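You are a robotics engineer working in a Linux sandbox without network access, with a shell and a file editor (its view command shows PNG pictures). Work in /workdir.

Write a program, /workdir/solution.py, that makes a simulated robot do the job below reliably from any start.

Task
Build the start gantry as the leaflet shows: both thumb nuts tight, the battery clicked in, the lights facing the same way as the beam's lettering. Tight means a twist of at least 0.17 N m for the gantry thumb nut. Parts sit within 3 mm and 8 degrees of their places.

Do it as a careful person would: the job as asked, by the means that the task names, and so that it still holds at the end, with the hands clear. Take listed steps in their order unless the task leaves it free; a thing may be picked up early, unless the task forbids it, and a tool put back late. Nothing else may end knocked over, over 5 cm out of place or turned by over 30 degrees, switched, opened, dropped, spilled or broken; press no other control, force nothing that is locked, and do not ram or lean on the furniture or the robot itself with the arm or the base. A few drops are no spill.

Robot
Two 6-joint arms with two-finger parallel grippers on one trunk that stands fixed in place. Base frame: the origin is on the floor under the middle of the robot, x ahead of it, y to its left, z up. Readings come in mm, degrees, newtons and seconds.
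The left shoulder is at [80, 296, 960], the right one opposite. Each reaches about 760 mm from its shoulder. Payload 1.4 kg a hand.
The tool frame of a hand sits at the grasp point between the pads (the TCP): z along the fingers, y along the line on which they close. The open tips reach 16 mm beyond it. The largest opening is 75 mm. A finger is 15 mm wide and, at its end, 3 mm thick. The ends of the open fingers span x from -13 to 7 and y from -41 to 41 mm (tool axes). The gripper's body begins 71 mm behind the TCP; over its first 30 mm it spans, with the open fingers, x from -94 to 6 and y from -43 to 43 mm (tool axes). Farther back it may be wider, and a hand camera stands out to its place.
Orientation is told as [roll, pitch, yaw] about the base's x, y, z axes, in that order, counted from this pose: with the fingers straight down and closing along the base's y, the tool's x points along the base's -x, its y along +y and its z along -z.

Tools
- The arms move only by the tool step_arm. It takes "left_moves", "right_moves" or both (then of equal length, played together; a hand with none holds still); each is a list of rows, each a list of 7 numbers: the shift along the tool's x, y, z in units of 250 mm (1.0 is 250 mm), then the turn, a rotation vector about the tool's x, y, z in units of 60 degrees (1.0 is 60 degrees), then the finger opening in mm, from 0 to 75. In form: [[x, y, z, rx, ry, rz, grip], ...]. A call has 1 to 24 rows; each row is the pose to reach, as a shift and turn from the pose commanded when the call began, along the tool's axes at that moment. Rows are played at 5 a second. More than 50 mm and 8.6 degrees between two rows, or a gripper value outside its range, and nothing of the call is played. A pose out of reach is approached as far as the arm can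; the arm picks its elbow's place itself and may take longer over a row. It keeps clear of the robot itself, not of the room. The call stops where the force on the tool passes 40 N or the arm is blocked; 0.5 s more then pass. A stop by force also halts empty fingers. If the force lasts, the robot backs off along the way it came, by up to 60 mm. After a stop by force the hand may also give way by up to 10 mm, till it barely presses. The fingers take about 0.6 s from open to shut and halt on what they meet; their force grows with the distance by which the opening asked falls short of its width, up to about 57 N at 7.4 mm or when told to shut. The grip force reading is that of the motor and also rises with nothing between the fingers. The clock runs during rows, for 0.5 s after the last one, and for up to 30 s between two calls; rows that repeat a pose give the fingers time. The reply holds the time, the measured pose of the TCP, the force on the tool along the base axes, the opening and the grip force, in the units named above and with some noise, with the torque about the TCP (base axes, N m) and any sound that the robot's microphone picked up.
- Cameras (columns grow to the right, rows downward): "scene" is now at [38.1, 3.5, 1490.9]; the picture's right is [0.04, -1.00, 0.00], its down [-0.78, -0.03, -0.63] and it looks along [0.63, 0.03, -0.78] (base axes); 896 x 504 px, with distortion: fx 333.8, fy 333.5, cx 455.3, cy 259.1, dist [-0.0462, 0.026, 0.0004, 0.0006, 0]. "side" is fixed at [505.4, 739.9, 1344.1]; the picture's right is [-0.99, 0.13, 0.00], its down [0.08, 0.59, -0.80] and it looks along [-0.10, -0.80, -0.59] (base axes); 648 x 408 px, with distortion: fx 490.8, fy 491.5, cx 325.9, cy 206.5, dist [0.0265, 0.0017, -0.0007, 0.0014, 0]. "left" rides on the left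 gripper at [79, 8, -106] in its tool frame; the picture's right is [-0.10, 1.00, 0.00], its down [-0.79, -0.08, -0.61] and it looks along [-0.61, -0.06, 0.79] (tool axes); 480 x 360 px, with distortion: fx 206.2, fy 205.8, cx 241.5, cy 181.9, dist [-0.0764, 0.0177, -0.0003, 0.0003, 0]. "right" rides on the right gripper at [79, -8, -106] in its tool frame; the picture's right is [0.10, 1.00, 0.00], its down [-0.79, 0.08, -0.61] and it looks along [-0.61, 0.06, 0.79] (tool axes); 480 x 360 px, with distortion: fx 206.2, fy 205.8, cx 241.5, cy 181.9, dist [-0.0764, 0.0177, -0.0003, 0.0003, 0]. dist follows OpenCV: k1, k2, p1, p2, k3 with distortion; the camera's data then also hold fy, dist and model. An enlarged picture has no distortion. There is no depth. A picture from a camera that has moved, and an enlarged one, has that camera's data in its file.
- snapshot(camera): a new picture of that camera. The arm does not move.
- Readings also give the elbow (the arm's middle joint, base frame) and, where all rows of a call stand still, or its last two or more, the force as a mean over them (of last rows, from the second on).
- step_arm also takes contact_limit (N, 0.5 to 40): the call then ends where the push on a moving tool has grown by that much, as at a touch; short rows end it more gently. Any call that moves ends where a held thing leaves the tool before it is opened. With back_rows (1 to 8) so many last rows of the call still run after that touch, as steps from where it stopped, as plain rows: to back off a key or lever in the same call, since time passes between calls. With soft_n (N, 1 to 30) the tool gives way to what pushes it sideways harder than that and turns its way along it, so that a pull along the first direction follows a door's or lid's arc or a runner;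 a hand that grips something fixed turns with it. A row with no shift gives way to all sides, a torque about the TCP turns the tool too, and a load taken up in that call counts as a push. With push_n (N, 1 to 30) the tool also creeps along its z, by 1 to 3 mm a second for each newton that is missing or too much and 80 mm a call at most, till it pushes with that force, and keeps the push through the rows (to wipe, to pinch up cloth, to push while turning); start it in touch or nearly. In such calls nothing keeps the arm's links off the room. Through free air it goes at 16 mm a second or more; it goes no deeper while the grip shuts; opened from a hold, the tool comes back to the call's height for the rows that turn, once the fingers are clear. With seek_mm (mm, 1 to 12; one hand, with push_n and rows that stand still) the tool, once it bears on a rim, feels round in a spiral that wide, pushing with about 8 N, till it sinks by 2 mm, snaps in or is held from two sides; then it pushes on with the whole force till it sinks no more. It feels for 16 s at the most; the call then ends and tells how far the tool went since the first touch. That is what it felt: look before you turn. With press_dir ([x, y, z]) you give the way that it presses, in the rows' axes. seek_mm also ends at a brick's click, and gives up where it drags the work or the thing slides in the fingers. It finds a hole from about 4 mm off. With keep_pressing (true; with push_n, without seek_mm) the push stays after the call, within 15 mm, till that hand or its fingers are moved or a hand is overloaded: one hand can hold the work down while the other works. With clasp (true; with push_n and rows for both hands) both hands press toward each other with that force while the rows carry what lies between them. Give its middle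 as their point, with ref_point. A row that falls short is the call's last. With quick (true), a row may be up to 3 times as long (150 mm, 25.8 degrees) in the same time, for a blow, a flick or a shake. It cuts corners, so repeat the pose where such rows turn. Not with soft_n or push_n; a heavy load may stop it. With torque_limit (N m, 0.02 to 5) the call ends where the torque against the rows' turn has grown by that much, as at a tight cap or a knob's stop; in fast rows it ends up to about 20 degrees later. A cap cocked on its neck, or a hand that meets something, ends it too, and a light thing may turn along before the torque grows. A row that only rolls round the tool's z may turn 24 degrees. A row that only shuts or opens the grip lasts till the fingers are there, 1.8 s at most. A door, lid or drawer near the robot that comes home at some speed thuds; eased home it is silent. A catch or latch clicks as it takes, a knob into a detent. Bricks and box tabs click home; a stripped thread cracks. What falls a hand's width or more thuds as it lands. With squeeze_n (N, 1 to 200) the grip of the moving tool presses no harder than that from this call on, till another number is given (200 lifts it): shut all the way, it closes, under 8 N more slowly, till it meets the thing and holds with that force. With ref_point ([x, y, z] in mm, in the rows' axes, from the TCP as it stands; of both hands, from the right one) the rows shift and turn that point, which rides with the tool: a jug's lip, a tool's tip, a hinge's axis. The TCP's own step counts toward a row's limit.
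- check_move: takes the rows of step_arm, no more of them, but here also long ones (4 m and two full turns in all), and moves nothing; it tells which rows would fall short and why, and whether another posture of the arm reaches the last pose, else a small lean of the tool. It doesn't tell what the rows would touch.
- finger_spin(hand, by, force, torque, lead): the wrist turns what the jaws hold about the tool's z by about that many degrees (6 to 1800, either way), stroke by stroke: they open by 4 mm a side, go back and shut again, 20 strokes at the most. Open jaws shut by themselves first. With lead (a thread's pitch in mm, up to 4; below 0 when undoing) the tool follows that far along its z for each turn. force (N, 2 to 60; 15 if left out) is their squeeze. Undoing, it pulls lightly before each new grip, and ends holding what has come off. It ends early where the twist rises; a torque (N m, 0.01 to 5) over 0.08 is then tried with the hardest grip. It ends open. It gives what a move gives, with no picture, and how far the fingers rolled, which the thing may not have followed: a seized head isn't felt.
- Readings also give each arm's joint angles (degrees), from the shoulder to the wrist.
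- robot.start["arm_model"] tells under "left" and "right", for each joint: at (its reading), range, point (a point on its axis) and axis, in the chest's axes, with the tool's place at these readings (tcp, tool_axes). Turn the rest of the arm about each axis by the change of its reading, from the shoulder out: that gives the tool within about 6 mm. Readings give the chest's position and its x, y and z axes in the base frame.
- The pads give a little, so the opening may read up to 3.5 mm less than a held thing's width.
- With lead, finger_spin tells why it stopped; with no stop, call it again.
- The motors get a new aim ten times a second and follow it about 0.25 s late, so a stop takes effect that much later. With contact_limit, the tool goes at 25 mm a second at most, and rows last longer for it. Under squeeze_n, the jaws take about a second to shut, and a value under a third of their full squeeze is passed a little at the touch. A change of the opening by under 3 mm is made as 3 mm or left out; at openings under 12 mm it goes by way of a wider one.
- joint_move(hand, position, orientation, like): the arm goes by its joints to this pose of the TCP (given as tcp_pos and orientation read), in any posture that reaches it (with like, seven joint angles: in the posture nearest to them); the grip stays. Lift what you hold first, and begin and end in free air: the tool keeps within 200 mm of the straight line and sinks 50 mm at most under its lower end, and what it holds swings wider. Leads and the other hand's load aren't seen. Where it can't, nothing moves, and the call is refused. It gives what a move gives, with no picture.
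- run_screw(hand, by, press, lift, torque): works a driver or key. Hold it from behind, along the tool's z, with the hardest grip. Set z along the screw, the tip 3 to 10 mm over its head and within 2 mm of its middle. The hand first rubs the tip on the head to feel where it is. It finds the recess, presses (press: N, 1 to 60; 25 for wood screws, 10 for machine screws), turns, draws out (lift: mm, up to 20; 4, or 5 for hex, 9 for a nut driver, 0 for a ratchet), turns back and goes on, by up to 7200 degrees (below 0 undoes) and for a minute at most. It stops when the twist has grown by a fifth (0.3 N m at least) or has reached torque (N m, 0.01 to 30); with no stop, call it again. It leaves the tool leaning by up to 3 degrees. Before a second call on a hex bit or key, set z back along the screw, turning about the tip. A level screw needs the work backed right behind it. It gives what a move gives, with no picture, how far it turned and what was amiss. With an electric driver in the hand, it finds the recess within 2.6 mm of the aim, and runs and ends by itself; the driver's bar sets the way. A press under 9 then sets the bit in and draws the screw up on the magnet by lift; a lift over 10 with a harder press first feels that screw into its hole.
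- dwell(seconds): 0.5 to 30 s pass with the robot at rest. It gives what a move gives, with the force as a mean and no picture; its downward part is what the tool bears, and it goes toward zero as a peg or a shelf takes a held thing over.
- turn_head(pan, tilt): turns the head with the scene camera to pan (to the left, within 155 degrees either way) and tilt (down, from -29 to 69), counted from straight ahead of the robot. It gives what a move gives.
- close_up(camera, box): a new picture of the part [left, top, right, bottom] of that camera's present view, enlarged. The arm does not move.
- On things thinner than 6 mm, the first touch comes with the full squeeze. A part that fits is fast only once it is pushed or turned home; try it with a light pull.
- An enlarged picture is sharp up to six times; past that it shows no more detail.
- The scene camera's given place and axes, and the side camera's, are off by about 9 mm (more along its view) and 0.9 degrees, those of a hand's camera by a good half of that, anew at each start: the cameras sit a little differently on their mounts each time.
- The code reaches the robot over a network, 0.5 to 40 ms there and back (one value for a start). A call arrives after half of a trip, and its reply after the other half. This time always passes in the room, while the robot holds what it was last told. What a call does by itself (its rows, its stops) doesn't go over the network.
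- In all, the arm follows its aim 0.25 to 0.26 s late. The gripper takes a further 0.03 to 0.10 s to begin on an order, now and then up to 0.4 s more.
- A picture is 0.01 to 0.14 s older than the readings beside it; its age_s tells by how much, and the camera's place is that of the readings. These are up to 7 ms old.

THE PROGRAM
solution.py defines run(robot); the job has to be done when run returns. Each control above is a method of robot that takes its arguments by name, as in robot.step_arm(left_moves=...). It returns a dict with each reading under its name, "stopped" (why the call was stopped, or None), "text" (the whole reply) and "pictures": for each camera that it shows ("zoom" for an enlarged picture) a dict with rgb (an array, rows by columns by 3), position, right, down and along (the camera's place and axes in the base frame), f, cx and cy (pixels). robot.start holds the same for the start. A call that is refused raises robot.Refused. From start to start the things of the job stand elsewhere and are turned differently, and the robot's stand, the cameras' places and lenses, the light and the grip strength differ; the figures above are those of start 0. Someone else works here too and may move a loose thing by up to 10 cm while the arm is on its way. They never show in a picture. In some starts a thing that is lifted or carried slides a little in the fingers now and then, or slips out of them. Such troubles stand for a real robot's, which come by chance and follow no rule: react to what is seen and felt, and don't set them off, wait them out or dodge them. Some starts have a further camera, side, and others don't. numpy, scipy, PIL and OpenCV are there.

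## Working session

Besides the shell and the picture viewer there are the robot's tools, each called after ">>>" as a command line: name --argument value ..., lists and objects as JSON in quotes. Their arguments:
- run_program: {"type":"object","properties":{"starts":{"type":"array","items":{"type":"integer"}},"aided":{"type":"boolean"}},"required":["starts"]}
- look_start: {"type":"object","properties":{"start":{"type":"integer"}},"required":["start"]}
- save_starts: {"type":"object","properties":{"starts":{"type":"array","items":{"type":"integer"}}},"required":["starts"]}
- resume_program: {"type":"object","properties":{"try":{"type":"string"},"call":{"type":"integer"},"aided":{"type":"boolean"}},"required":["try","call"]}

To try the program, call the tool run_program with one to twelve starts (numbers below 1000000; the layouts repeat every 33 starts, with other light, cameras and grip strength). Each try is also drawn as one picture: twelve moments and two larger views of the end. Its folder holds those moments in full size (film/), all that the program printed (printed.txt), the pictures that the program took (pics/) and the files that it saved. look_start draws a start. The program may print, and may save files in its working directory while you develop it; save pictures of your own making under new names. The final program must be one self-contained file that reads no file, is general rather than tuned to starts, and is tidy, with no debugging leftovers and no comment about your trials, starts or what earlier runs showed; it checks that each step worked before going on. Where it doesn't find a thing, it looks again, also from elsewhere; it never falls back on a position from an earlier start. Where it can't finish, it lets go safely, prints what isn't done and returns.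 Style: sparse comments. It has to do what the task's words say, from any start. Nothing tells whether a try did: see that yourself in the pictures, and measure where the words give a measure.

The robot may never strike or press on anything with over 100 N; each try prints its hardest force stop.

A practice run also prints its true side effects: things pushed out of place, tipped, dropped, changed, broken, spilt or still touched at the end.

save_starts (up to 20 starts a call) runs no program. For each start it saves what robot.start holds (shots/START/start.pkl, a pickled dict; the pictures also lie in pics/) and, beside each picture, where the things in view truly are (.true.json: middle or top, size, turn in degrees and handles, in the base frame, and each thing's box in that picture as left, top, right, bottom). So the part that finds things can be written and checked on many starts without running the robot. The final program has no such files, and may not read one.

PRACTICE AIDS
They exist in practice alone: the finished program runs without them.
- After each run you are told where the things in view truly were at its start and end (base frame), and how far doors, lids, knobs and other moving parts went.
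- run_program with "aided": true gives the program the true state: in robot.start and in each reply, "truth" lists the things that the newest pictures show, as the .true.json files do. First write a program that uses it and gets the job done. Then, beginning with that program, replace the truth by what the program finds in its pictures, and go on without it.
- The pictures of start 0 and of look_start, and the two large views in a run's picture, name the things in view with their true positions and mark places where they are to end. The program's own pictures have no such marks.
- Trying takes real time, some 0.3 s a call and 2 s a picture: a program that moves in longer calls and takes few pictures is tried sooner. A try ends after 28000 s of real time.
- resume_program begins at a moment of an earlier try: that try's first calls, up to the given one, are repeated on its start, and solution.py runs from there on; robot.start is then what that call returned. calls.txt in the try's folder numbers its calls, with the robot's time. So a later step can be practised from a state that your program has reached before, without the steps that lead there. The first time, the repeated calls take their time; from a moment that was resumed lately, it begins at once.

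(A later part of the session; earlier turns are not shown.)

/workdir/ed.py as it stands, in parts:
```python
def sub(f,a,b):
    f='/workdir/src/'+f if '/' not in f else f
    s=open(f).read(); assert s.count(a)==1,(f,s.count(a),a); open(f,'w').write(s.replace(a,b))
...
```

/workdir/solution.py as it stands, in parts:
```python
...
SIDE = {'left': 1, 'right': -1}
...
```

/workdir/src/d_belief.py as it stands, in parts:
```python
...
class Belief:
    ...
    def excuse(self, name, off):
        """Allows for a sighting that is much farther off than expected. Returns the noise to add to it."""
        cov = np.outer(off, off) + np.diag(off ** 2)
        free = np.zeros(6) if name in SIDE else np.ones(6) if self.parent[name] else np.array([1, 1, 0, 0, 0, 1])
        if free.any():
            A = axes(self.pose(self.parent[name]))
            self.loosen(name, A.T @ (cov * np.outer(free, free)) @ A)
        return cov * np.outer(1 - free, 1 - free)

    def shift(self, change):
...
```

```bash
cd /workdir && sed -n 1,350p src/i_build.py
```

```text
# ---------------------------------------------------------------- building

# A part's parent, the poses that fill its place there, how high above them it begins to enter and by which points,
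# below which height it has entered, and its play once it sits.
Seat = collections.namedtuple('Seat', 'parent poses entry tips inside play')
NUT_SEAT, THREAD_TOP, NUT_WIDTH = PLATE + TOWER + BEAM, 149.0, 25.2
NUT_GRASP = tf((0, 0, 20.5), ry(math.pi))
NUT_TORQUE = 0.38
RODS = (-ROD_X, ROD_X)
CARRY_HEIGHTS = (14, 28, 42, 58)


def all_seats():
    """The seats in the leaflet's order."""
    def at(xs, z, twins=spins(1)):
        return np.vstack([tf((x, 0, z)) @ twins for x in xs])

    def seat(parent, poses, entry, inside=None, tips=np.zeros((1, 3)), play=variance((0.3, 0.3, 0.3), (1, 1, 2))):
        return Seat(parent, poses, entry, tips, inside or entry - 5, play)

    seats = {'tower ' + n: seat('base', at(RODS, PLATE, spins(4)), ROD_TOP - PLATE) for n in '12'}
    seats['beam'] = seat('base', at([0], PLATE + TOWER, spins(2)), ROD_TOP - PLATE - TOWER, tips=np.outer(RODS, EX),
                         play=variance((0.4, 0.4, 0.2), (0.2, 0.05, 0.15)))
    for n in '12':
        seats['nut ' + n] = seat('base', at(RODS, THREAD_TOP, spins(24)), ROD_TOP - THREAD_TOP)
    seats['battery'] = seat('beam', at([BATTERY_X], BEAM, spins(2)), 7, 6.3)
    for colour in ('red', 'green', 'yellow'):
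        seats[colour + ' light'] = seat('beam', at([LIGHT_X[colour]], BEAM - PEG), PEG)
    seats['flag'] = seat('beam', at([FLAG_X], BEAM - PEG), PEG)
    return seats


def rod_thing():
    shape = Shape(1e3, 1e3)
    shape.prism(ring(3, 8), 0, ROD_TOP, ANY)
    return Thing(shape.done(), ANY, (0, 0, 0), 1, [], [(1, (-3, -2, 100), (3, 2, 158), [(0, 0, 140)])], spins(24))


def stretch(sites):
    """How far the farther rod stands from the shoulder on its side."""
    rods = sites[:, None, :2, 3] + sites[:, None, :2, 0] * np.array(RODS)[:, None]
    return np.linalg.norm(rods[..., None, :] - [shoulder(hand)[:2] for hand in SIDE], axis=-1).min(2).max(1)


class Builder(Hands):
    """Builds the gantry step by step."""

    def __init__(self, robot):
        super().__init__(robot)
        self.seats, self.placed, self.fast, self.done, self.site = all_seats(), {}, set(), set(), None
        self.ignorance, self.attempts, self.stuck = self.belief.copy(), collections.Counter(), collections.Counter()

    def persist(self, step, *args):
        """Repeats a step after mishaps and changes, till it works or they have been too many."""
        patience, shaken = 12.0, False
        while True:
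            try:
                if shaken:
                    self.recover()
                return step(*args)
            except Exception as trouble:
                self.note(f'TROUBLE {trouble}' + ('' if isinstance(trouble, Trouble) else traceback.format_exc()))  #D
                patience, shaken = patience - (0.7 if isinstance(trouble, Changed) else 2), True
                if patience < 0:
                    raise Trouble(trouble) from trouble
                print(f'Trying again: {trouble}.')

    def get_ready(self):
        for hand, arm in self.arms.items():
            self.park(hand) if self.eyes.known else arm.follow([PARKED[hand]])
        self.belief.restore(self.ignorance)
        self.eyes.known.clear()
        self.eyes.face_table()
        self.eyes.find_table(self.eyes.overview())
        self.survey()
        if 'base' in self.missing():
            raise Trouble('the base was not found')
        for hand in SIDE:
            self.calibrate(hand)
        self.park(hand)
        view = self.eyes.picture(SCENE, self.eyes.corners('base'), 20)
        self.attempts['base'] += 1
        if not self.eyes.measure([view], 'base') or self.eyes.surprise > SURPRISING * 4 ** self.attempts['base']:
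            raise Trouble('the cameras do not agree on the base')

    def free_seats(self, name):
        taken = [S[:3, 3] for other, S in self.placed.items() if other != name and other[:-1] == name[:-1]]
        return np.array([S for S in self.seats[name].poses if all(np.linalg.norm(S[:3, 3] - p) > 50 for p in taken)])

    def needs(self, name):
        """What a part's seat asks of the hand that brings it."""
        return dict(rise=self.seats[name].entry + 20, firm=name == 'battery')

    # ------------------------------------------------------------ a place to build on

    def sweep(self, site, height):
        """The poses that the base passes on its way to a site."""
        start = self.pose('base')
        return [('base', raised(nudged(start, gap(site, start) * k), height)) for k in np.linspace(0, 1, 5)]

    def way(self):
        """The room that the base needs to get to its site; none if it is there."""
        there = np.linalg.norm(gap(self.site, self.pose('base')) * (1, 1, 1, 0, 0, ROD_X)) < 10
        return [] if there else self.sweep(self.site, CARRY_HEIGHTS[-1]) + [('base', self.site)]

    def choose_site(self):
        """Where the base should stand for the wrists to turn both nuts; the fewer things in the way, the better."""
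        if self.pose('base')[1, 0] < 0:
            self.belief.relabel('base', HALF_TURN)
        start = self.pose('base')
        sites = np.array([start] + [tf((x, y, TABLE), rz(yaw * RAD)) for x in range(340, 451, 10)
                                    for y in range(-70, 71, 10) for yaw in range(75, 106, 5)])
        far = stretch(sites)
        cost = (np.maximum(far - 385, 0) / 11 + 50 * (far > 420) + abs(sites[:, 0, 0]) * 6
                + np.maximum(380 - sites[:, 0, 3], 0) / 20
                + np.linalg.norm(sites[:, :2, 3] - start[:2, 3], axis=1) / 100)
        cost[1:] += 2.5 + 100 * (self.elbow_room('base', sites[1:], []) < 8)
        for name, T in self.layout('base'):
            P = (apply(T, self.balls[name][:, :3]) - sites[1:, None, :3, 3]) @ sites[1:, :3, :3]
            spare = (block_distance(P, tf(), np.array([150, 35, 150])) - self.balls[name][:, 3]).min(1)
            price = 100 if name in SCENERY else 25 if self.stuck[name] > 1 else 2.5
            cost[1:] += price * (spare < 18) + 0.5 * np.exp(-spare.clip(0) / 40)
        self.note(f'site {sites[cost.argmin(), :2, 3]} {heading(sites[cost.argmin()]) / RAD:.0f} cost {cost.min():.1f} from {start[:2, 3]}')  #D
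        return sites[cost.argmin()]

    def outlook(self, name):
        """The layout as it will be when this part's turn comes, and the poses that the part then has to reach."""
        poses, names = {'base': self.site}, list(self.seats)
        for earlier in names[:names.index(name)]:
            poses[earlier] = poses[self.seats[earlier].parent] @ self.seats[earlier].poses[-(earlier[-1] == '2')]
        goals = poses[self.seats[name].parent] @ self.seats[name].poses
        if name[-1] in '12':
            poses.pop(name[:-1] + '1', None)
        return list(poses.items()) + self.layout('base', *names[:names.index(name) + 1]), goals

    def holes(self, name):
        """Where a part with a peg may wait for another grasp: any way round, in its own or the flag's hole."""
        places = {LIGHT_X.get(name.split()[0], FLAG_X), FLAG_X} if name.endswith(('light', 'flag')) else ()
        return [tf((x, 0, BEAM - PEG)) @ S for x in sorted(places) for S in spins(4)]

    def route_for(self, name, layout, goals, now=None, keep_off=(), without=(), start=None):
        layout, now = ([item for item in items or () if item[0] not in without] for items in (layout, now))

        def rests():
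            yield from self.rests(name, layout + list(keep_off))
            if self.holes(name):
                yield goals[0] @ inv(self.seats[name].poses[0]) @ self.holes(name), [1.5] * len(self.holes(name))

        start = self.pose(name) if start is None else start
        return plan(self.worlds(layout), self.things[name], self.grasps[name], start, goals, self.needs(name), rests,
                    self.worlds(now) if now else None)

    def route_aside(self, name, keep_off, without=(), start=None):
        """A move that puts a part where it can be fetched when its turn comes."""
        (layout, goals), now = self.outlook(name), self.layout(name)
        return self.route_for(name, layout + now, goals, now, keep_off, without, start)

    def unblock(self, name, route, keep_off=(), gently=False):
        """Moves what keeps a part from being fetched, or else shoves the part; `route` plans it without some others."""
        T = self.pose(name)
        near = [other for other in self.near([(name, T)], 130) if other != name]
        near = sorted(near, key=lambda other: not route([other])) if near and route(near) else []
        fence = [(name, tf(shift) @ T) for shift in lifted(ring(90, 10), 0)]
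        for other in near:
            move = self.route_aside(other, fence + list(keep_off))
            if move:
                self.note(f'== {other} blocks {name}: {move.hand} {move.cost:.1f} to {move.stop[:3, 3]}')  #D
                self.transfer(other, move)
                return True
        low = [other for other in near if self.eyes.corners(other)[:, 2].max() < TABLE + 32]
        return not gently and (any(self.shove(other, keep_off) for other in low)
                               or self.shove(name, keep_off, lambda end: route(start=end)))

    def face_beam(self):
        """Settles which way round the beam is to go: the way in which it and the parts on it are easier brought."""
        seat, efforts = all_seats()['beam'], []
        names = [name for name in self.loose() if name == 'beam' or self.seats[name].parent == 'beam']
        for S in seat.poses:
            self.seats['beam'] = seat._replace(poses=S[None])
            moves = {name: self.route_for(name, *self.outlook(name)) or self.route_aside(name, self.way())
                     for name in names}
            efforts.append(sum(move.cost if move else 60 if name == 'beam' else 25 for name, move in moves.items()))
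        self.seats['beam'] = seat._replace(poses=seat.poses[[np.argmin(efforts)]])
        self.note(f'site beam {np.array(efforts)}')  #D

    def clear_site(self, way):
        """Moves the parts that lie in the base's way, or that could not be fetched once the gantry stands."""
        waiting = [name for name in self.seats if name in self.eyes.known]
        for again in range(4):
            for name in [name for name in waiting if name in self.eyes.known]:
                blocking = name in self.near(way, 12)
                later = None if blocking else self.route_for(name, *self.outlook(name))
                if later and later.cost < 12:
                    waiting.remove(name)
                    continue
                route = functools.partial(self.route_aside, name, way)
                move, gently = route(), not blocking and bool(way or name.startswith('tower'))
                if move and (not later or move.cost < later.cost + 2):
                    self.note(f'== staging {name} blocking {blocking} later {later and later.cost} {move.hand} {move.cost:.1f} to {move.stop[:3, 3]}')  #D
                    self.transfer(name, move)
                elif later or (again and not self.unblock(name, route, way, gently)):
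                    self.note(f'leaving {name} {later and later.cost}')  #D
                    waiting.remove(name)

    def transfer(self, name, move):
        """Picks a part up, and takes it to the move's stop if there is one."""
        arm, height = self.arms[move.hand], 28 + (self.seats[name].entry if self.belief.parent[name] else 0)
        self.pick(name, move)
        self.placed.pop(name, None)
        self.fast.discard(name)
        arm.line(raised(arm.pose, height), speed=10)
        self.check_hold(move.hand, name)
        if self.eyes.backwards(name):
            raise Changed(f'the {name} faces the other way')
        if move.stop is not None and on_beam(move.stop):
            hole = min(self.holes(name), key=lambda S: abs(self.pose('beam') @ S - move.stop).sum())
            self.insert(name, move.hand, hole)
        elif move.stop is not None:
            self.put_down(name, move.hand, move.stop)

    def carry_base(self):
        """Takes the base to the site, with a hand at the top of each rod."""
        start, rod = self.pose('base'), rod_thing()
        for height in CARRY_HEIGHTS:
            sweep = self.sweep(self.site, height)
            if all(self.elbow_room(name, T[None], sweep, False)[0] > 9 for name, T in self.layout('base', 'leaflet')):
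                break
        grasps, worlds = Grasps(rod), self.worlds(self.layout('base'))
        for hand in SIDE:
            self.park(hand)
        for hand, side in SIDE.items():
            twins = tf((ROD_X * side, 0, 0)) @ rod.twins
            cost = sum(grasps.table(worlds[hand], T @ twins, rise=height + 5) for T in (start, self.site))
            cost += grasps.costs + 3 * np.maximum((start @ twins[:, None] @ grasps.poses)[..., 1, 2] * side, 0)
            if np.isinf(cost.min()):
                raise Trouble(f'the {hand} hand finds no hold on the base')
            twin, grasp = np.unravel_index(cost.argmin(), cost.shape)
            self.approach(hand, 'base', twins[twin] @ grasps.poses[grasp], 22)
        for hand in SIDE:
            self.shut(hand, 'base', 6)
        start = self.pose('base')
        holds, weight = {hand: inv(start) @ arm.pose for hand, arm in self.arms.items()}, dict.fromkeys(SIDE, 4.0)

        def go(a, b, speed):
            n = math.ceil(max(np.linalg.norm(gap(b, a) * (1, 1, 1, 0, 0, 150)) / speed, 1))
            poses = np.array([nudged(a, gap(b, a) * (k + 1) / n) for k in range(n)])
            play({arm: arm.commands(arm.path(poses @ holds[hand]), weight[hand]) for hand, arm in self.arms.items()})
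            sag = {hand: (b @ holds[hand] - arm.pose)[2, 3] for hand, arm in self.arms.items()}
            self.note(f'carry sag {sag} weight {weight} off {gap(self.arms["left"].pose, b @ holds["left"]) / SC}')  #D
            if min(arm.width for arm in self.arms.values()) < 3:
                raise Trouble('the base has slipped')
            return sag

        try:
            here = start
            for k in range(4):
                sag = go(here, raised(start, height + k), 5)
                here = raised(start, height + k)
                if max(sag.values()) < 4:
                    break
                weight = {hand: np.clip(weight[hand] + sag[hand] / 3.5, 0, 10) for hand in SIDE}
            go(here, raised(self.site, height), 14)
            go(raised(self.site, height), raised(self.site, -3), 4)
        finally:
            self.set_base_down(holds)

    def set_base_down(self, holds):
        for force in (3, 5, 0):
            play({arm: ([arm.read + arm.strain(-force * EZ)] * 3, None) for arm in self.arms.values()})
        poses = [arm.pose @ inv(holds[hand]) for hand, arm in self.arms.items()]
        rods = [apply(T, (ROD_X * side, 0, ROD_TOP)) for T, side in zip(poses, SIDE.values())]
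        along = rods[0] - rods[1]
        self.belief.put('base', None, tf(np.r_[np.mean(rods, axis=0)[:2], TABLE], rz(math.atan2(along[1], along[0]))),
                        variance((3, 3, 0.3), (0.2, 0.2, 1.2)))
        for arm in self.arms.values():
            arm.fingers(22)
        for hand in SIDE:
            self.withdraw(hand)
            self.look(hand, 'base')
        self.note(f'base off site {gap(self.pose("base"), self.site) / SC}')  #D

    def make_room(self):
        self.free_hands()
        self.search(self.seats)
        if self.site is None:
            self.site = self.choose_site()
            self.face_beam()
        if self.way():
            self.clear_site(self.way())
            self.search(self.seats)
            left = self.near([('base', self.site)], 6)
            if left:
                self.eyes.doubted.update(left)
                self.stuck.update(left)
                self.site = None
                raise Changed('the place for the base is not clear')
            self.carry_base()
        self.site = self.pose('base')
        self.clear_site([])

    def free_hands(self, but=None):
        for hand in SIDE:
            if self.held(hand) not in (None, but):
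                self.put_down(self.held(hand), hand)

    # ------------------------------------------------------------ fitting the parts

    def at_home(self, name):
        """Whether a part is believed to be in its own seat, the right way round."""
        return (name in self.placed and self.belief.parent[name] == self.seats[name].parent
                and any(np.allclose(S[:2], self.placed[name][:2]) for S in self.seats[name].poses))

    def mount(self, name):
        """Fetches a part, by way of the table or a spare hole where it needs another grasp, and fits it."""
        seat = self.seats[name]
        for _ in range(8):
            hand = self.holder(name)
            if hand:
                seats = self.free_seats(name)
                costs = self.fitness(hand, name, self.pose(seat.parent) @ seats, **self.needs(name))
                self.attempts[name] += 1
                if np.isfinite(costs.min()) and self.attempts[name] < 3:
                    return self.insert(name, hand, seats[costs.argmin()])
                self.attempts[name] = 0
                self.grasps[name].shun(inv(self.belief.local[name]), 0.3)
                self.put_down(name, hand)
            self.survey()
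            if name not in self.eyes.known:
                self.search([name])
            if name not in self.eyes.known:
                raise Trouble(f'the {name} was not found')
            goals = self.pose(seat.parent) @ self.free_seats(name)
            route = functools.partial(self.route_for, name, self.layout(name), goals, None, ())
            move = route()
            if move is None:
                if self.unblock(name, route):
                    continue
                self.eyes.doubted.update(self.near([(name, self.pose(name))], 80))
                raise Trouble(f'no way was found to bring the {name} to its place')
            self.note(f'== {name}: {move.hand} cost {move.cost:.1f} tilt {math.acos(-(self.pose(name) @ move.twin @ self.grasps[name].poses[move.grasp])[2, 2]) / RAD:.0f} stop {None if move.stop is None else move.stop[:3, 3]}')  #D
            if name != 'battery' or self.belief.parent[name] is None:
                self.transfer(name, move)
            elif self.press_again(name, move):
                return
        raise Trouble(f'the {name} was not brought into a fit grasp')

    def press_again(self, name, move):
        """Grips a part that seems to stand too high in its socket, and presses it. Returns whether it is home."""
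```

```bash
cd /workdir && sed -n 350,700p src/i_build.py
```

```text
        """Grips a part that seems to stand too high in its socket, and presses it. Returns whether it is home."""
        seat = self.seats[name]
        self.pick(name, move)
        self.arms[move.hand].clicked = False
        S = min(seat.poses, key=lambda S: abs(self.offset(name, S)[5]))
        if not (self.within(name, S, seat.entry + 2) and self.click_in(move.hand, name, S, [move.hand + ' camera'])):
            return False
        self.release(move.hand, name, seat.parent)
        self.belief.put(name, seat.parent, S, seat.play)
        self.placed[name] = S
        self.fast.add(name)
        return True

    def offset(self, name, S):
        """How a part lies against a seat, in the parent's axes."""
        return gap(inv(self.pose(self.seats[name].parent)) @ self.pose(name), S)

    def jostle(self):
        self.belief.loosen('base', variance((1, 1, 0.02), (0.02, 0.02, 0.4)))

    def tool(self, name, S, height):
        """The pose of the tool that holds a part so high over its seat."""
        return raised(self.pose(self.seats[name].parent) @ S, height) @ inv(self.belief.local[name])

    def mouths(self, name, S):
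        seat = self.seats[name]
        return apply(raised(self.pose(seat.parent) @ S, seat.entry), seat.tips)

    def watch(self, cameras, name, S):
        """Measures a part and its parent together, close up where they meet. Returns whether a camera saw both."""
        eyes, parent, both = self.eyes, self.seats[name].parent, False
        for camera in cameras:
            close = eyes.picture(camera, np.vstack([eyes.corners(name), self.mouths(name, S)]),
                                 6 + 2 * eyes.spread(camera, name))
            found = eyes.measure([eyes.picture(camera, eyes.corners(parent), 6), close], parent)
            if self.holder(name):
                if self.arms[self.holder(name)].width < 8:
                    raise Trouble(f'the {name} has slipped')
                self.belief.loosen(name, sliding(0.15, 0.2))
                both |= bool(eyes.pursue([close], name, sliding(3, 4)) and found)
            else:
                both |= bool(eyes.measure([close], name) and found)
        return both

    def post_witness(self, hand, name, S):
        """Brings the other hand's camera to where it sees from the side what this hand's sees only in depth."""
        arm, other, seat = self.arms[hand], OTHER[hand], self.seats[name]
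        mouths, tool = self.mouths(name, S), self.tool(name, S, seat.entry + 3)
        point, (q, low) = mouths.mean(0), arm.path([tool, self.tool(name, S, 0)])
        options = np.array(self.viewpoints(other, point, 240 + 0.4 * np.ptp(mouths[:, 1]), 25, (0.1, 0.7)))
        if len(options):
            options = options[World(self.eyes, other, [], low).clearance(options, self.arms[other].width) > 20]
        if not len(options):
            return [hand + ' camera', SCENE]
        eyes = (fk(other, options) @ tf(MOUNT))[:, :3, 3]
        merit = np.linalg.norm(np.cross(unit(eyes - point), unit(apply(tool, MOUNT) - point)), axis=1)
        merit -= np.linspace(0, 0.15, len(options))
        for shape, T in [(Balls(hand, q, arm.width), tf()), (self.eyes.shape(hand), tool)] + [
                (self.things[thing].shape, T) for thing, T in self.layout(seat.parent)]:
            for spot in point + np.outer((3, 12), EZ):
                merit -= 0.4 * shape.hides(apply(inv(T), eyes), apply(inv(T), spot))
        self.note(f'witness merit {merit.max():.2f} of {len(options)} from {eyes[merit.argmax()] - point}')  #D
        self.travel(other, options[merit.argmax()])
        self.look(other, 'base')
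        return [hand + ' camera', other + ' camera']

    def line_up(self, hand, name, S, cameras, aside):
        """Holds a part just over its mouth, so that the shoulder alone would lower it in."""
        arm, entry = self.arms[hand], self.seats[name].entry
        arm.line(self.tool(name, S, entry + 7), speed=8)
        for k in range(4):
            if not self.watch(cameras, name, S) and not self.watch([SCENE], name, S):
                raise Trouble(f'the {name} was not seen over its place')
            tip = self.belief.local[name][:3, 3]
            way = arm.arc(tip)
            if arm.settle(tf(3 * way + aside) @ self.tool(name, S, entry), tip, 0.3 + 0.05 * k, 1.3, 1.2,
                          0.25 if name == 'beam' else 1.2, way=way):
                break
        self.note(f'aligned {k} {self.offset(name, S) / SC} way {way[:2]} sd {np.sqrt(np.diag(self.belief.doubt(self.seats[name].parent, name))) / SC}')  #D

    def within(self, name, S, height):
        """Whether a part is in line with its seat, and lower over it than that."""
        off = self.offset(name, S)
        return off[2] < height and np.linalg.norm(off[:2]) < 4

    def enter(self, hand, name, S, cameras, leeway):
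        """Lowers a part into its mouth, and rubs it about if it bears on the rim. Returns whether it is in."""
        arm, inside, tip = self.arms[hand], self.seats[name].inside, self.belief.local[name][:3, 3]
        arm.sink(12, tip)
        if self.offset(name, S)[2] > self.seats[name].entry + 1:
            arm.sink(12, tip)
        self.note(f'sunk {self.offset(name, S) / SC}')  #D
        if not self.within(name, S, inside):
            arm.wiggle(tip, 1.5, 4)
            self.note(f'wiggled {self.offset(name, S) / SC}')  #D
        self.jostle()
        self.watch(cameras, name, S)
        self.note(f'seen {self.offset(name, S) / SC}')  #D
        entered = self.within(name, S, inside + leeway)
        self.feel(name, S, entered)
        return entered

    def feel(self, name, S, entered):
        """Mends the one thing that the hand's camera judges badly, a part's distance, by what the part has met."""
        seat, off = self.seats[name], self.offset(name, S)
        if len(seat.tips) == 1 and name != 'battery' and (entered or abs(off[2] - seat.entry) < 5):
            sight = np.r_[2 * unit(self.belief.local[name][:3, 3] - MOUNT) * (1, 0, 1), 0, 0, 0]
            self.belief.loosen(name, np.outer(sight, sight))
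            felt = tf(S[:3, 3] + (seat.entry - 0.4) * EZ, turn(off[3:]) @ S[:3, :3])
            self.belief.observe(seat.parent, name, felt,
                                np.linalg.inv(variance((0.5, 0.5, 1e3) if entered else (1e3, 1e3, 0.5), 1e3)))
            self.note(f'felt {self.offset(name, S) / SC}')  #D

    def run_home(self, hand, name, S, cameras):
        """Takes a part that has entered all the way down. Returns whether it got there."""
        arm, tip = self.arms[hand], self.belief.local[name][:3, 3]
        for level in (90, 14, 0):
            if level < self.offset(name, S)[2] - 8:
                arm.line(self.tool(name, S, level), speed=8)
                self.jostle()
                self.watch(cameras, name, S)
                self.note(f'lowered {self.offset(name, S) / SC}')  #D
        for again in range(3):
            if again:
                arm.wiggle(tip, 1.5, 6)
            arm.press(8, tip)
            self.jostle()
            self.watch(cameras, name, S)
            self.note(f'pressed {self.offset(name, S) / SC}')  #D
            if self.within(name, S, 1.8 + 0.5 * again):
                return True
        return False

    def click_in(self, hand, name, S, cameras):
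        """Presses a part that stands in its socket harder and harder. Returns whether it clicked home."""
        arm, tip = self.arms[hand], self.belief.local[name][:3, 3]
        self.park(OTHER[hand])
        with contextlib.suppress(Stopped):
            for force in range(9, 37, 3):
                if arm.clicked:
                    break
                arm.press(force, tip)
                self.note(f'pressed {force} {self.offset(name, S) / SC} {arm.reply[hand + "_contact_force"]}')  #D
        arm.relax()
        self.jostle()
        if arm.clicked:
            print(f'The {name} clicked in.')
            self.fast.add(name)
        return arm.clicked or (self.watch(cameras, name, S) and self.within(name, S, 1.5))

    def latch(self, hand, name, S, cameras):
        """Clicks in a part that has just entered; one that has sunk home without meeting its catch is upside down."""
        arm = self.arms[hand]
        if self.within(name, S, 2.5) and not arm.clicked:
            arm.line(raised(arm.pose, 25), speed=8)
            self.belief.relabel(name, END_OVER_END)
            raise Trouble(f'the {name} is upside down')
        return self.click_in(hand, name, S, cameras)

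    def lead_in(self, hand, name, S, cameras):
        """Tries till a part is home, a little more aside each time; draws it out again if it will not go."""
        arm, finish = self.arms[hand], self.latch if name == 'battery' else self.run_home
        arm.clicked = False
        try:
            for attempt in range(5):
                self.line_up(hand, name, S, cameras, rz(2.4 * attempt) @ EX * 0.3 * attempt * (attempt > 1))
                if self.enter(hand, name, S, cameras, 0.35 * attempt) and finish(hand, name, S, cameras):
                    return
                arm.relax()
                arm.regain()
            raise Trouble(f'the {name} did not go in')
        except Trouble:
            arm.line(raised(arm.pose, max(self.seats[name].entry + 12 - self.offset(name, S)[2], 5)), speed=8)
            raise

    def insert(self, name, hand, S):
        arm, seat = self.arms[hand], self.seats[name]
        self.park(OTHER[hand])
        self.travel(hand, arm.path([self.tool(name, S, seat.entry + 20)])[0])
        self.check_hold(hand, name)
        self.look(hand, seat.parent)
        cameras = self.post_witness(hand, name, S)
        self.placed[name] = S
        self.lead_in(hand, name, S, cameras)
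        arm.relax()
        self.jostle()
        self.release(hand, name, seat.parent)
        if not self.sits(name, cameras):
            raise Trouble(f'the {name} does not sit in its place')

    def onlookers(self, name, cameras):
        """Cameras that may show a part: these, the head's, and then the hands' from one place after another."""
        yield cameras
        yield [SCENE]
        for hand in sorted(SIDE, key=lambda hand: -SIDE[hand] * self.pose(name)[1, 3]):
            self.park(OTHER[hand])
            for q in self.viewpoints(hand, self.eyes.corners(name).mean(0), 220, 25, (0.3, 0.9))[:9:4]:
                self.travel(hand, q)
                yield [hand + ' camera']

    def sits(self, name, cameras=()):
        """Looks whether a part sits where it was last placed; one that was made fast need not be made out."""
        seat, S, sightings = self.seats[name], self.placed[name], 0
        self.belief.put(name, seat.parent, S, variance((1, 1, 2), (2, 2, 3)))
        self.eyes.known += [name] * (name not in self.eyes.known)
        for cameras in self.onlookers(name, cameras):
            if self.watch(cameras, name, S):
                self.note(f'seated {cameras} {self.offset(name, S) / SC}')  #D
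                if self.eyes.backwards(name):
                    self.placed[name] = S @ HALF_TURN
                    raise Changed(f'the {name} faces the other way')
                if self.within(name, S, 2.5) and np.linalg.norm(self.offset(name, S)[3:5]) < 6 * RAD:
                    self.belief.put(name, seat.parent, S, seat.play)
                    return True
                sightings += 1
                if sightings == 3:
                    break
        if sightings:
            self.fast.discard(name)
            del self.placed[name]
        elif name not in self.fast:
            self.lose(name)
        return name in self.fast

    # ------------------------------------------------------------ making parts fast

    def stroke(self, hand, name):
        """The joint angles of the longest clockwise stroke round a nut, and the grasp that begins it."""
        N = tf(self.pose(name)[:3, 3])
        angles = np.arange(360, -361, -7.8) * RAD
        tools = np.array([N @ tf(R=rz(a)) @ NUT_GRASP for a in angles])
        path = self.arms[hand].solve(tools)
        good = room(path) > 0.5
        if good.any():
            good[good] = self.worlds(self.layout(name))[hand].clearance(path[good], NUT_WIDTH + OPENING) > -2
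        runs = [list(run) for ok, run in itertools.groupby(range(len(path)), lambda k: good[k]) if ok]
        run = max(runs, key=len, default=[])
        return tools[run], path[run]

    def tighten(self, hand, name):
        """Twists a nut harder and harder in a firm grip. Returns whether it stood the torque."""
        arm, turned, torques = self.arms[hand], 0.0, [0.0]
        self.shut(hand, name, NUT_WIDTH)
        for k in range(40):
            turned += arm.twist(min(0.42 + 0.015 * k, 0.8), 3)
            torques.append(arm.reply[hand + '_moment'][2])
            if min(torques[-2:]) > NUT_TORQUE or turned > (50 if max(torques) > 0.15 else 12):
                break
        self.note(f'twists {np.array(torques)} turned {turned:.1f}')  #D
        arm.relax()
        if min(torques[-2:]) > NUT_TORQUE:
            print(f'The {name} stood a twist of {min(torques[-2:]):.2f} N m.')
            return True
        return False

    def screw(self, name):
        """Runs a nut down stroke by stroke, in a light grip that would slip at the seat, and then tightens it."""
        hand = max(SIDE, key=lambda hand: len(self.stroke(hand, name)[0]))
        arm, cameras = self.arms[hand], [hand + ' camera']
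        S = tf(np.r_[self.placed[name][:2, 3], NUT_SEAT])
        tools, path = self.stroke(hand, name)
        self.note(f'== screw {name} {hand} stroke {7.8 * len(path)}')  #D
        if len(path) < 6:
            raise Trouble(f'no hand can turn the {name}')
        self.park(OTHER[hand])
        self.approach(hand, name, inv(self.pose(name)) @ tools[2], NUT_WIDTH + OPENING)
        stalled = False
        for _ in range(4000 // len(path) // 7):
            tools, path = self.stroke(hand, name)
            arm.settle(tools[0], across=1.5, up=1.2, tilt=3, yaw=25, tries=2)
            if stalled and self.tighten(hand, name):
                break
            self.shut(hand, name, NUT_WIDTH, 14)
            commands, way = arm.commands(self.stroke(hand, name)[1][1 + 4 * stalled:], -3)
            try:
                arm.send(commands[:-1], way, torque_limit=0.1)
                stalled = np.linalg.norm(gap(arm.pose, tools[-1])[:2]) > 5
            except Stopped:
                stalled = True
            self.note(f'stroke off {gap(arm.pose, tools[-1]) / SC} lag {(ik(hand, arm.aim) - arm.read)[5] / RAD:.1f} m {arm.reply[hand + "_moment"][2]}')  #D
            arm.fingers(NUT_WIDTH + OPENING)
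            self.jostle()
            self.belief.loosen(name, variance((0.1, 0.1, 0.7), (0.2, 0.2, 0)))
            self.wind_back(hand, name)
            self.watch(cameras, name, S)
            self.placed[name] = raised(S, self.offset(name, S)[2])
            stalled |= self.offset(name, S)[2] < -1
            self.note(f'   nut {self.offset(name, S)[:3]} base {self.pose("base")[:2, 3]} {heading(self.pose("base")) / RAD:.1f}')  #D
        else:
            raise Trouble(f'the {name} did not come tight')
        arm.fingers(NUT_WIDTH + OPENING)
        self.jostle()
        self.withdraw(hand)
        self.placed[name] = S
        self.fast.add(name)
        if not self.sits(name, cameras):
            raise Trouble(f'the {name} is fast, but not down on the beam')

    def wind_back(self, hand, name):
        arm, path = self.arms[hand], self.stroke(hand, name)[1]
        arm.follow(path[max(np.linalg.norm(path - arm.q, axis=1).argmin() - 1, 0)::-1], 48)

    # ------------------------------------------------------------ the whole job

    def step(self, name):
        """Does what is left to do with a part."""
        self.done.discard(name)
        self.free_hands(name)
        if name in self.placed and (name not in self.eyes.known or self.belief.parent[name] == self.seats[name].parent):
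            self.sits(name)
        if not self.at_home(name):
            self.mount(name)
        if name.startswith('nut'):
            self.screw(name)
        self.done.add(name)

    def stand_down(self):
        self.free_hands()
        for hand in SIDE:
            self.park(hand)

    def build(self):
        self.persist(self.get_ready)
        self.persist(self.make_room)
        for name in self.seats:
            self.persist(self.step, name)
        self.persist(self.stand_down)
        for name in [name for name, seat in self.seats.items() if seat.parent == 'beam']:
            self.persist(self.step, name)


def run(robot):
    builder = Builder(robot)
    for phase in (builder.build, lambda: builder.persist(builder.stand_down)):
        try:
            phase()
        except Trouble as trouble:
            print(f'Could not go on: {trouble}.')
    left = [name for name in builder.seats if name not in builder.done]
    print(f'Not done: {", ".join(left)}.' if left else 'The gantry is built.')
```

```bash
cd /workdir && cat > p1.py <<'EOF'
from ed import *
sub('src/d_belief.py','''        """Allows for a sighting that is much farther off than expected. Returns the noise to add to it."""
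        cov = np.outer(off, off) + np.diag(off ** 2)
        free = np.zeros(6) if name in SIDE else np.ones(6) if self.parent[name] else np.array([1, 1, 0, 0, 0, 1])
''','''        """Allows for a sighting that is much farther off than expected. Returns the noise to add to it."""
        level = np.array([1, 1, 0, 0, 0, 1])
        if name == 'beam' and self.parent[name] == 'base':
            self.excuse('base', off * level)
            off = off * (1 - level)
        cov = np.outer(off, off) + np.diag(off ** 2)
        free = np.zeros(6) if name in SIDE else np.ones(6) if self.parent[name] else level
''')
EOF
python3 p1.py && python3 build.py final && python3 lint.py; awk 'length>120' solution.py; python3 build.py exp/e11.py; cat all25.sh
```

```text
2998 lines
used once: []
attrs never read: []
methods never called: []
self attrs undefined: set()
3109 lines
#!/bin/bash
# all25.sh [suffix]: offline run of all layouts
export OMP_NUM_THREADS=1 OPENBLAS_NUM_THREADS=1
timeout 570 python3 t25.py $(for s in $(seq 0 2 32); do echo $s$1; done) > v/a.txt 2>&1 &
timeout 570 python3 t25.py $(for s in $(seq 1 2 32); do echo $s$1; done) > v/b.txt 2>&1; wait
cat v/a.txt v/b.txt | sort -n | sed -E 's/no way was found to bring the/noway/g; s/ to its place//g; s/TROUBLE/T/g' > v/c.txt
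grep ' ok .*\[\]' v/c.txt | awk '{printf "%s(%s,%ss) ",$1,$4,$6}'; echo; grep -v ' ok .*\[\]' v/c.txt | cut -c1-260
```

```bash
cd /workdir && cp -r src v/src_038 && ./all25.sh | grep -v clicked
```

```text
1(13,23s) 2(14,10s) 4(15,19s) 5(14,30s) 6(16,18s) 7(12,12s) 8(14,12s) 9(12,10s) 10(13,14s) 11(16,20s) 12(15,16s) 13(14,10s) 14(15,16s) 15(16,18s) 16(13,10s) 17(11,6s) 18(14,13s) 19(14,16s) 20(12,8s) 21(15,20s) 22(13,12s) 23(15,18s) 25(13,16s) 26(13,12s) 27(14,15s) 28(13,9s) 29(12,9s) 30(13,17s) 31(15,19s) 32(14,24s) 
0 ok picks 16 cpu 15 ['leaving battery None', 'shove battery L 12 t55 by [-42 73 0 ] 4']
3 ok picks 16 cpu 10 ['leaving nut 2 None', 'shove nut 2 L 21 t55 by [-38 22 0 ] 4']
24 ok picks 18 cpu 18 ['leaving beam None', 'leaving nut 1 None', 'shove beam L 5 t45 by [-80 46 0 ] 3', 'shove nut 1 L 6 t62 by [-80 46 0 ] 3']
```

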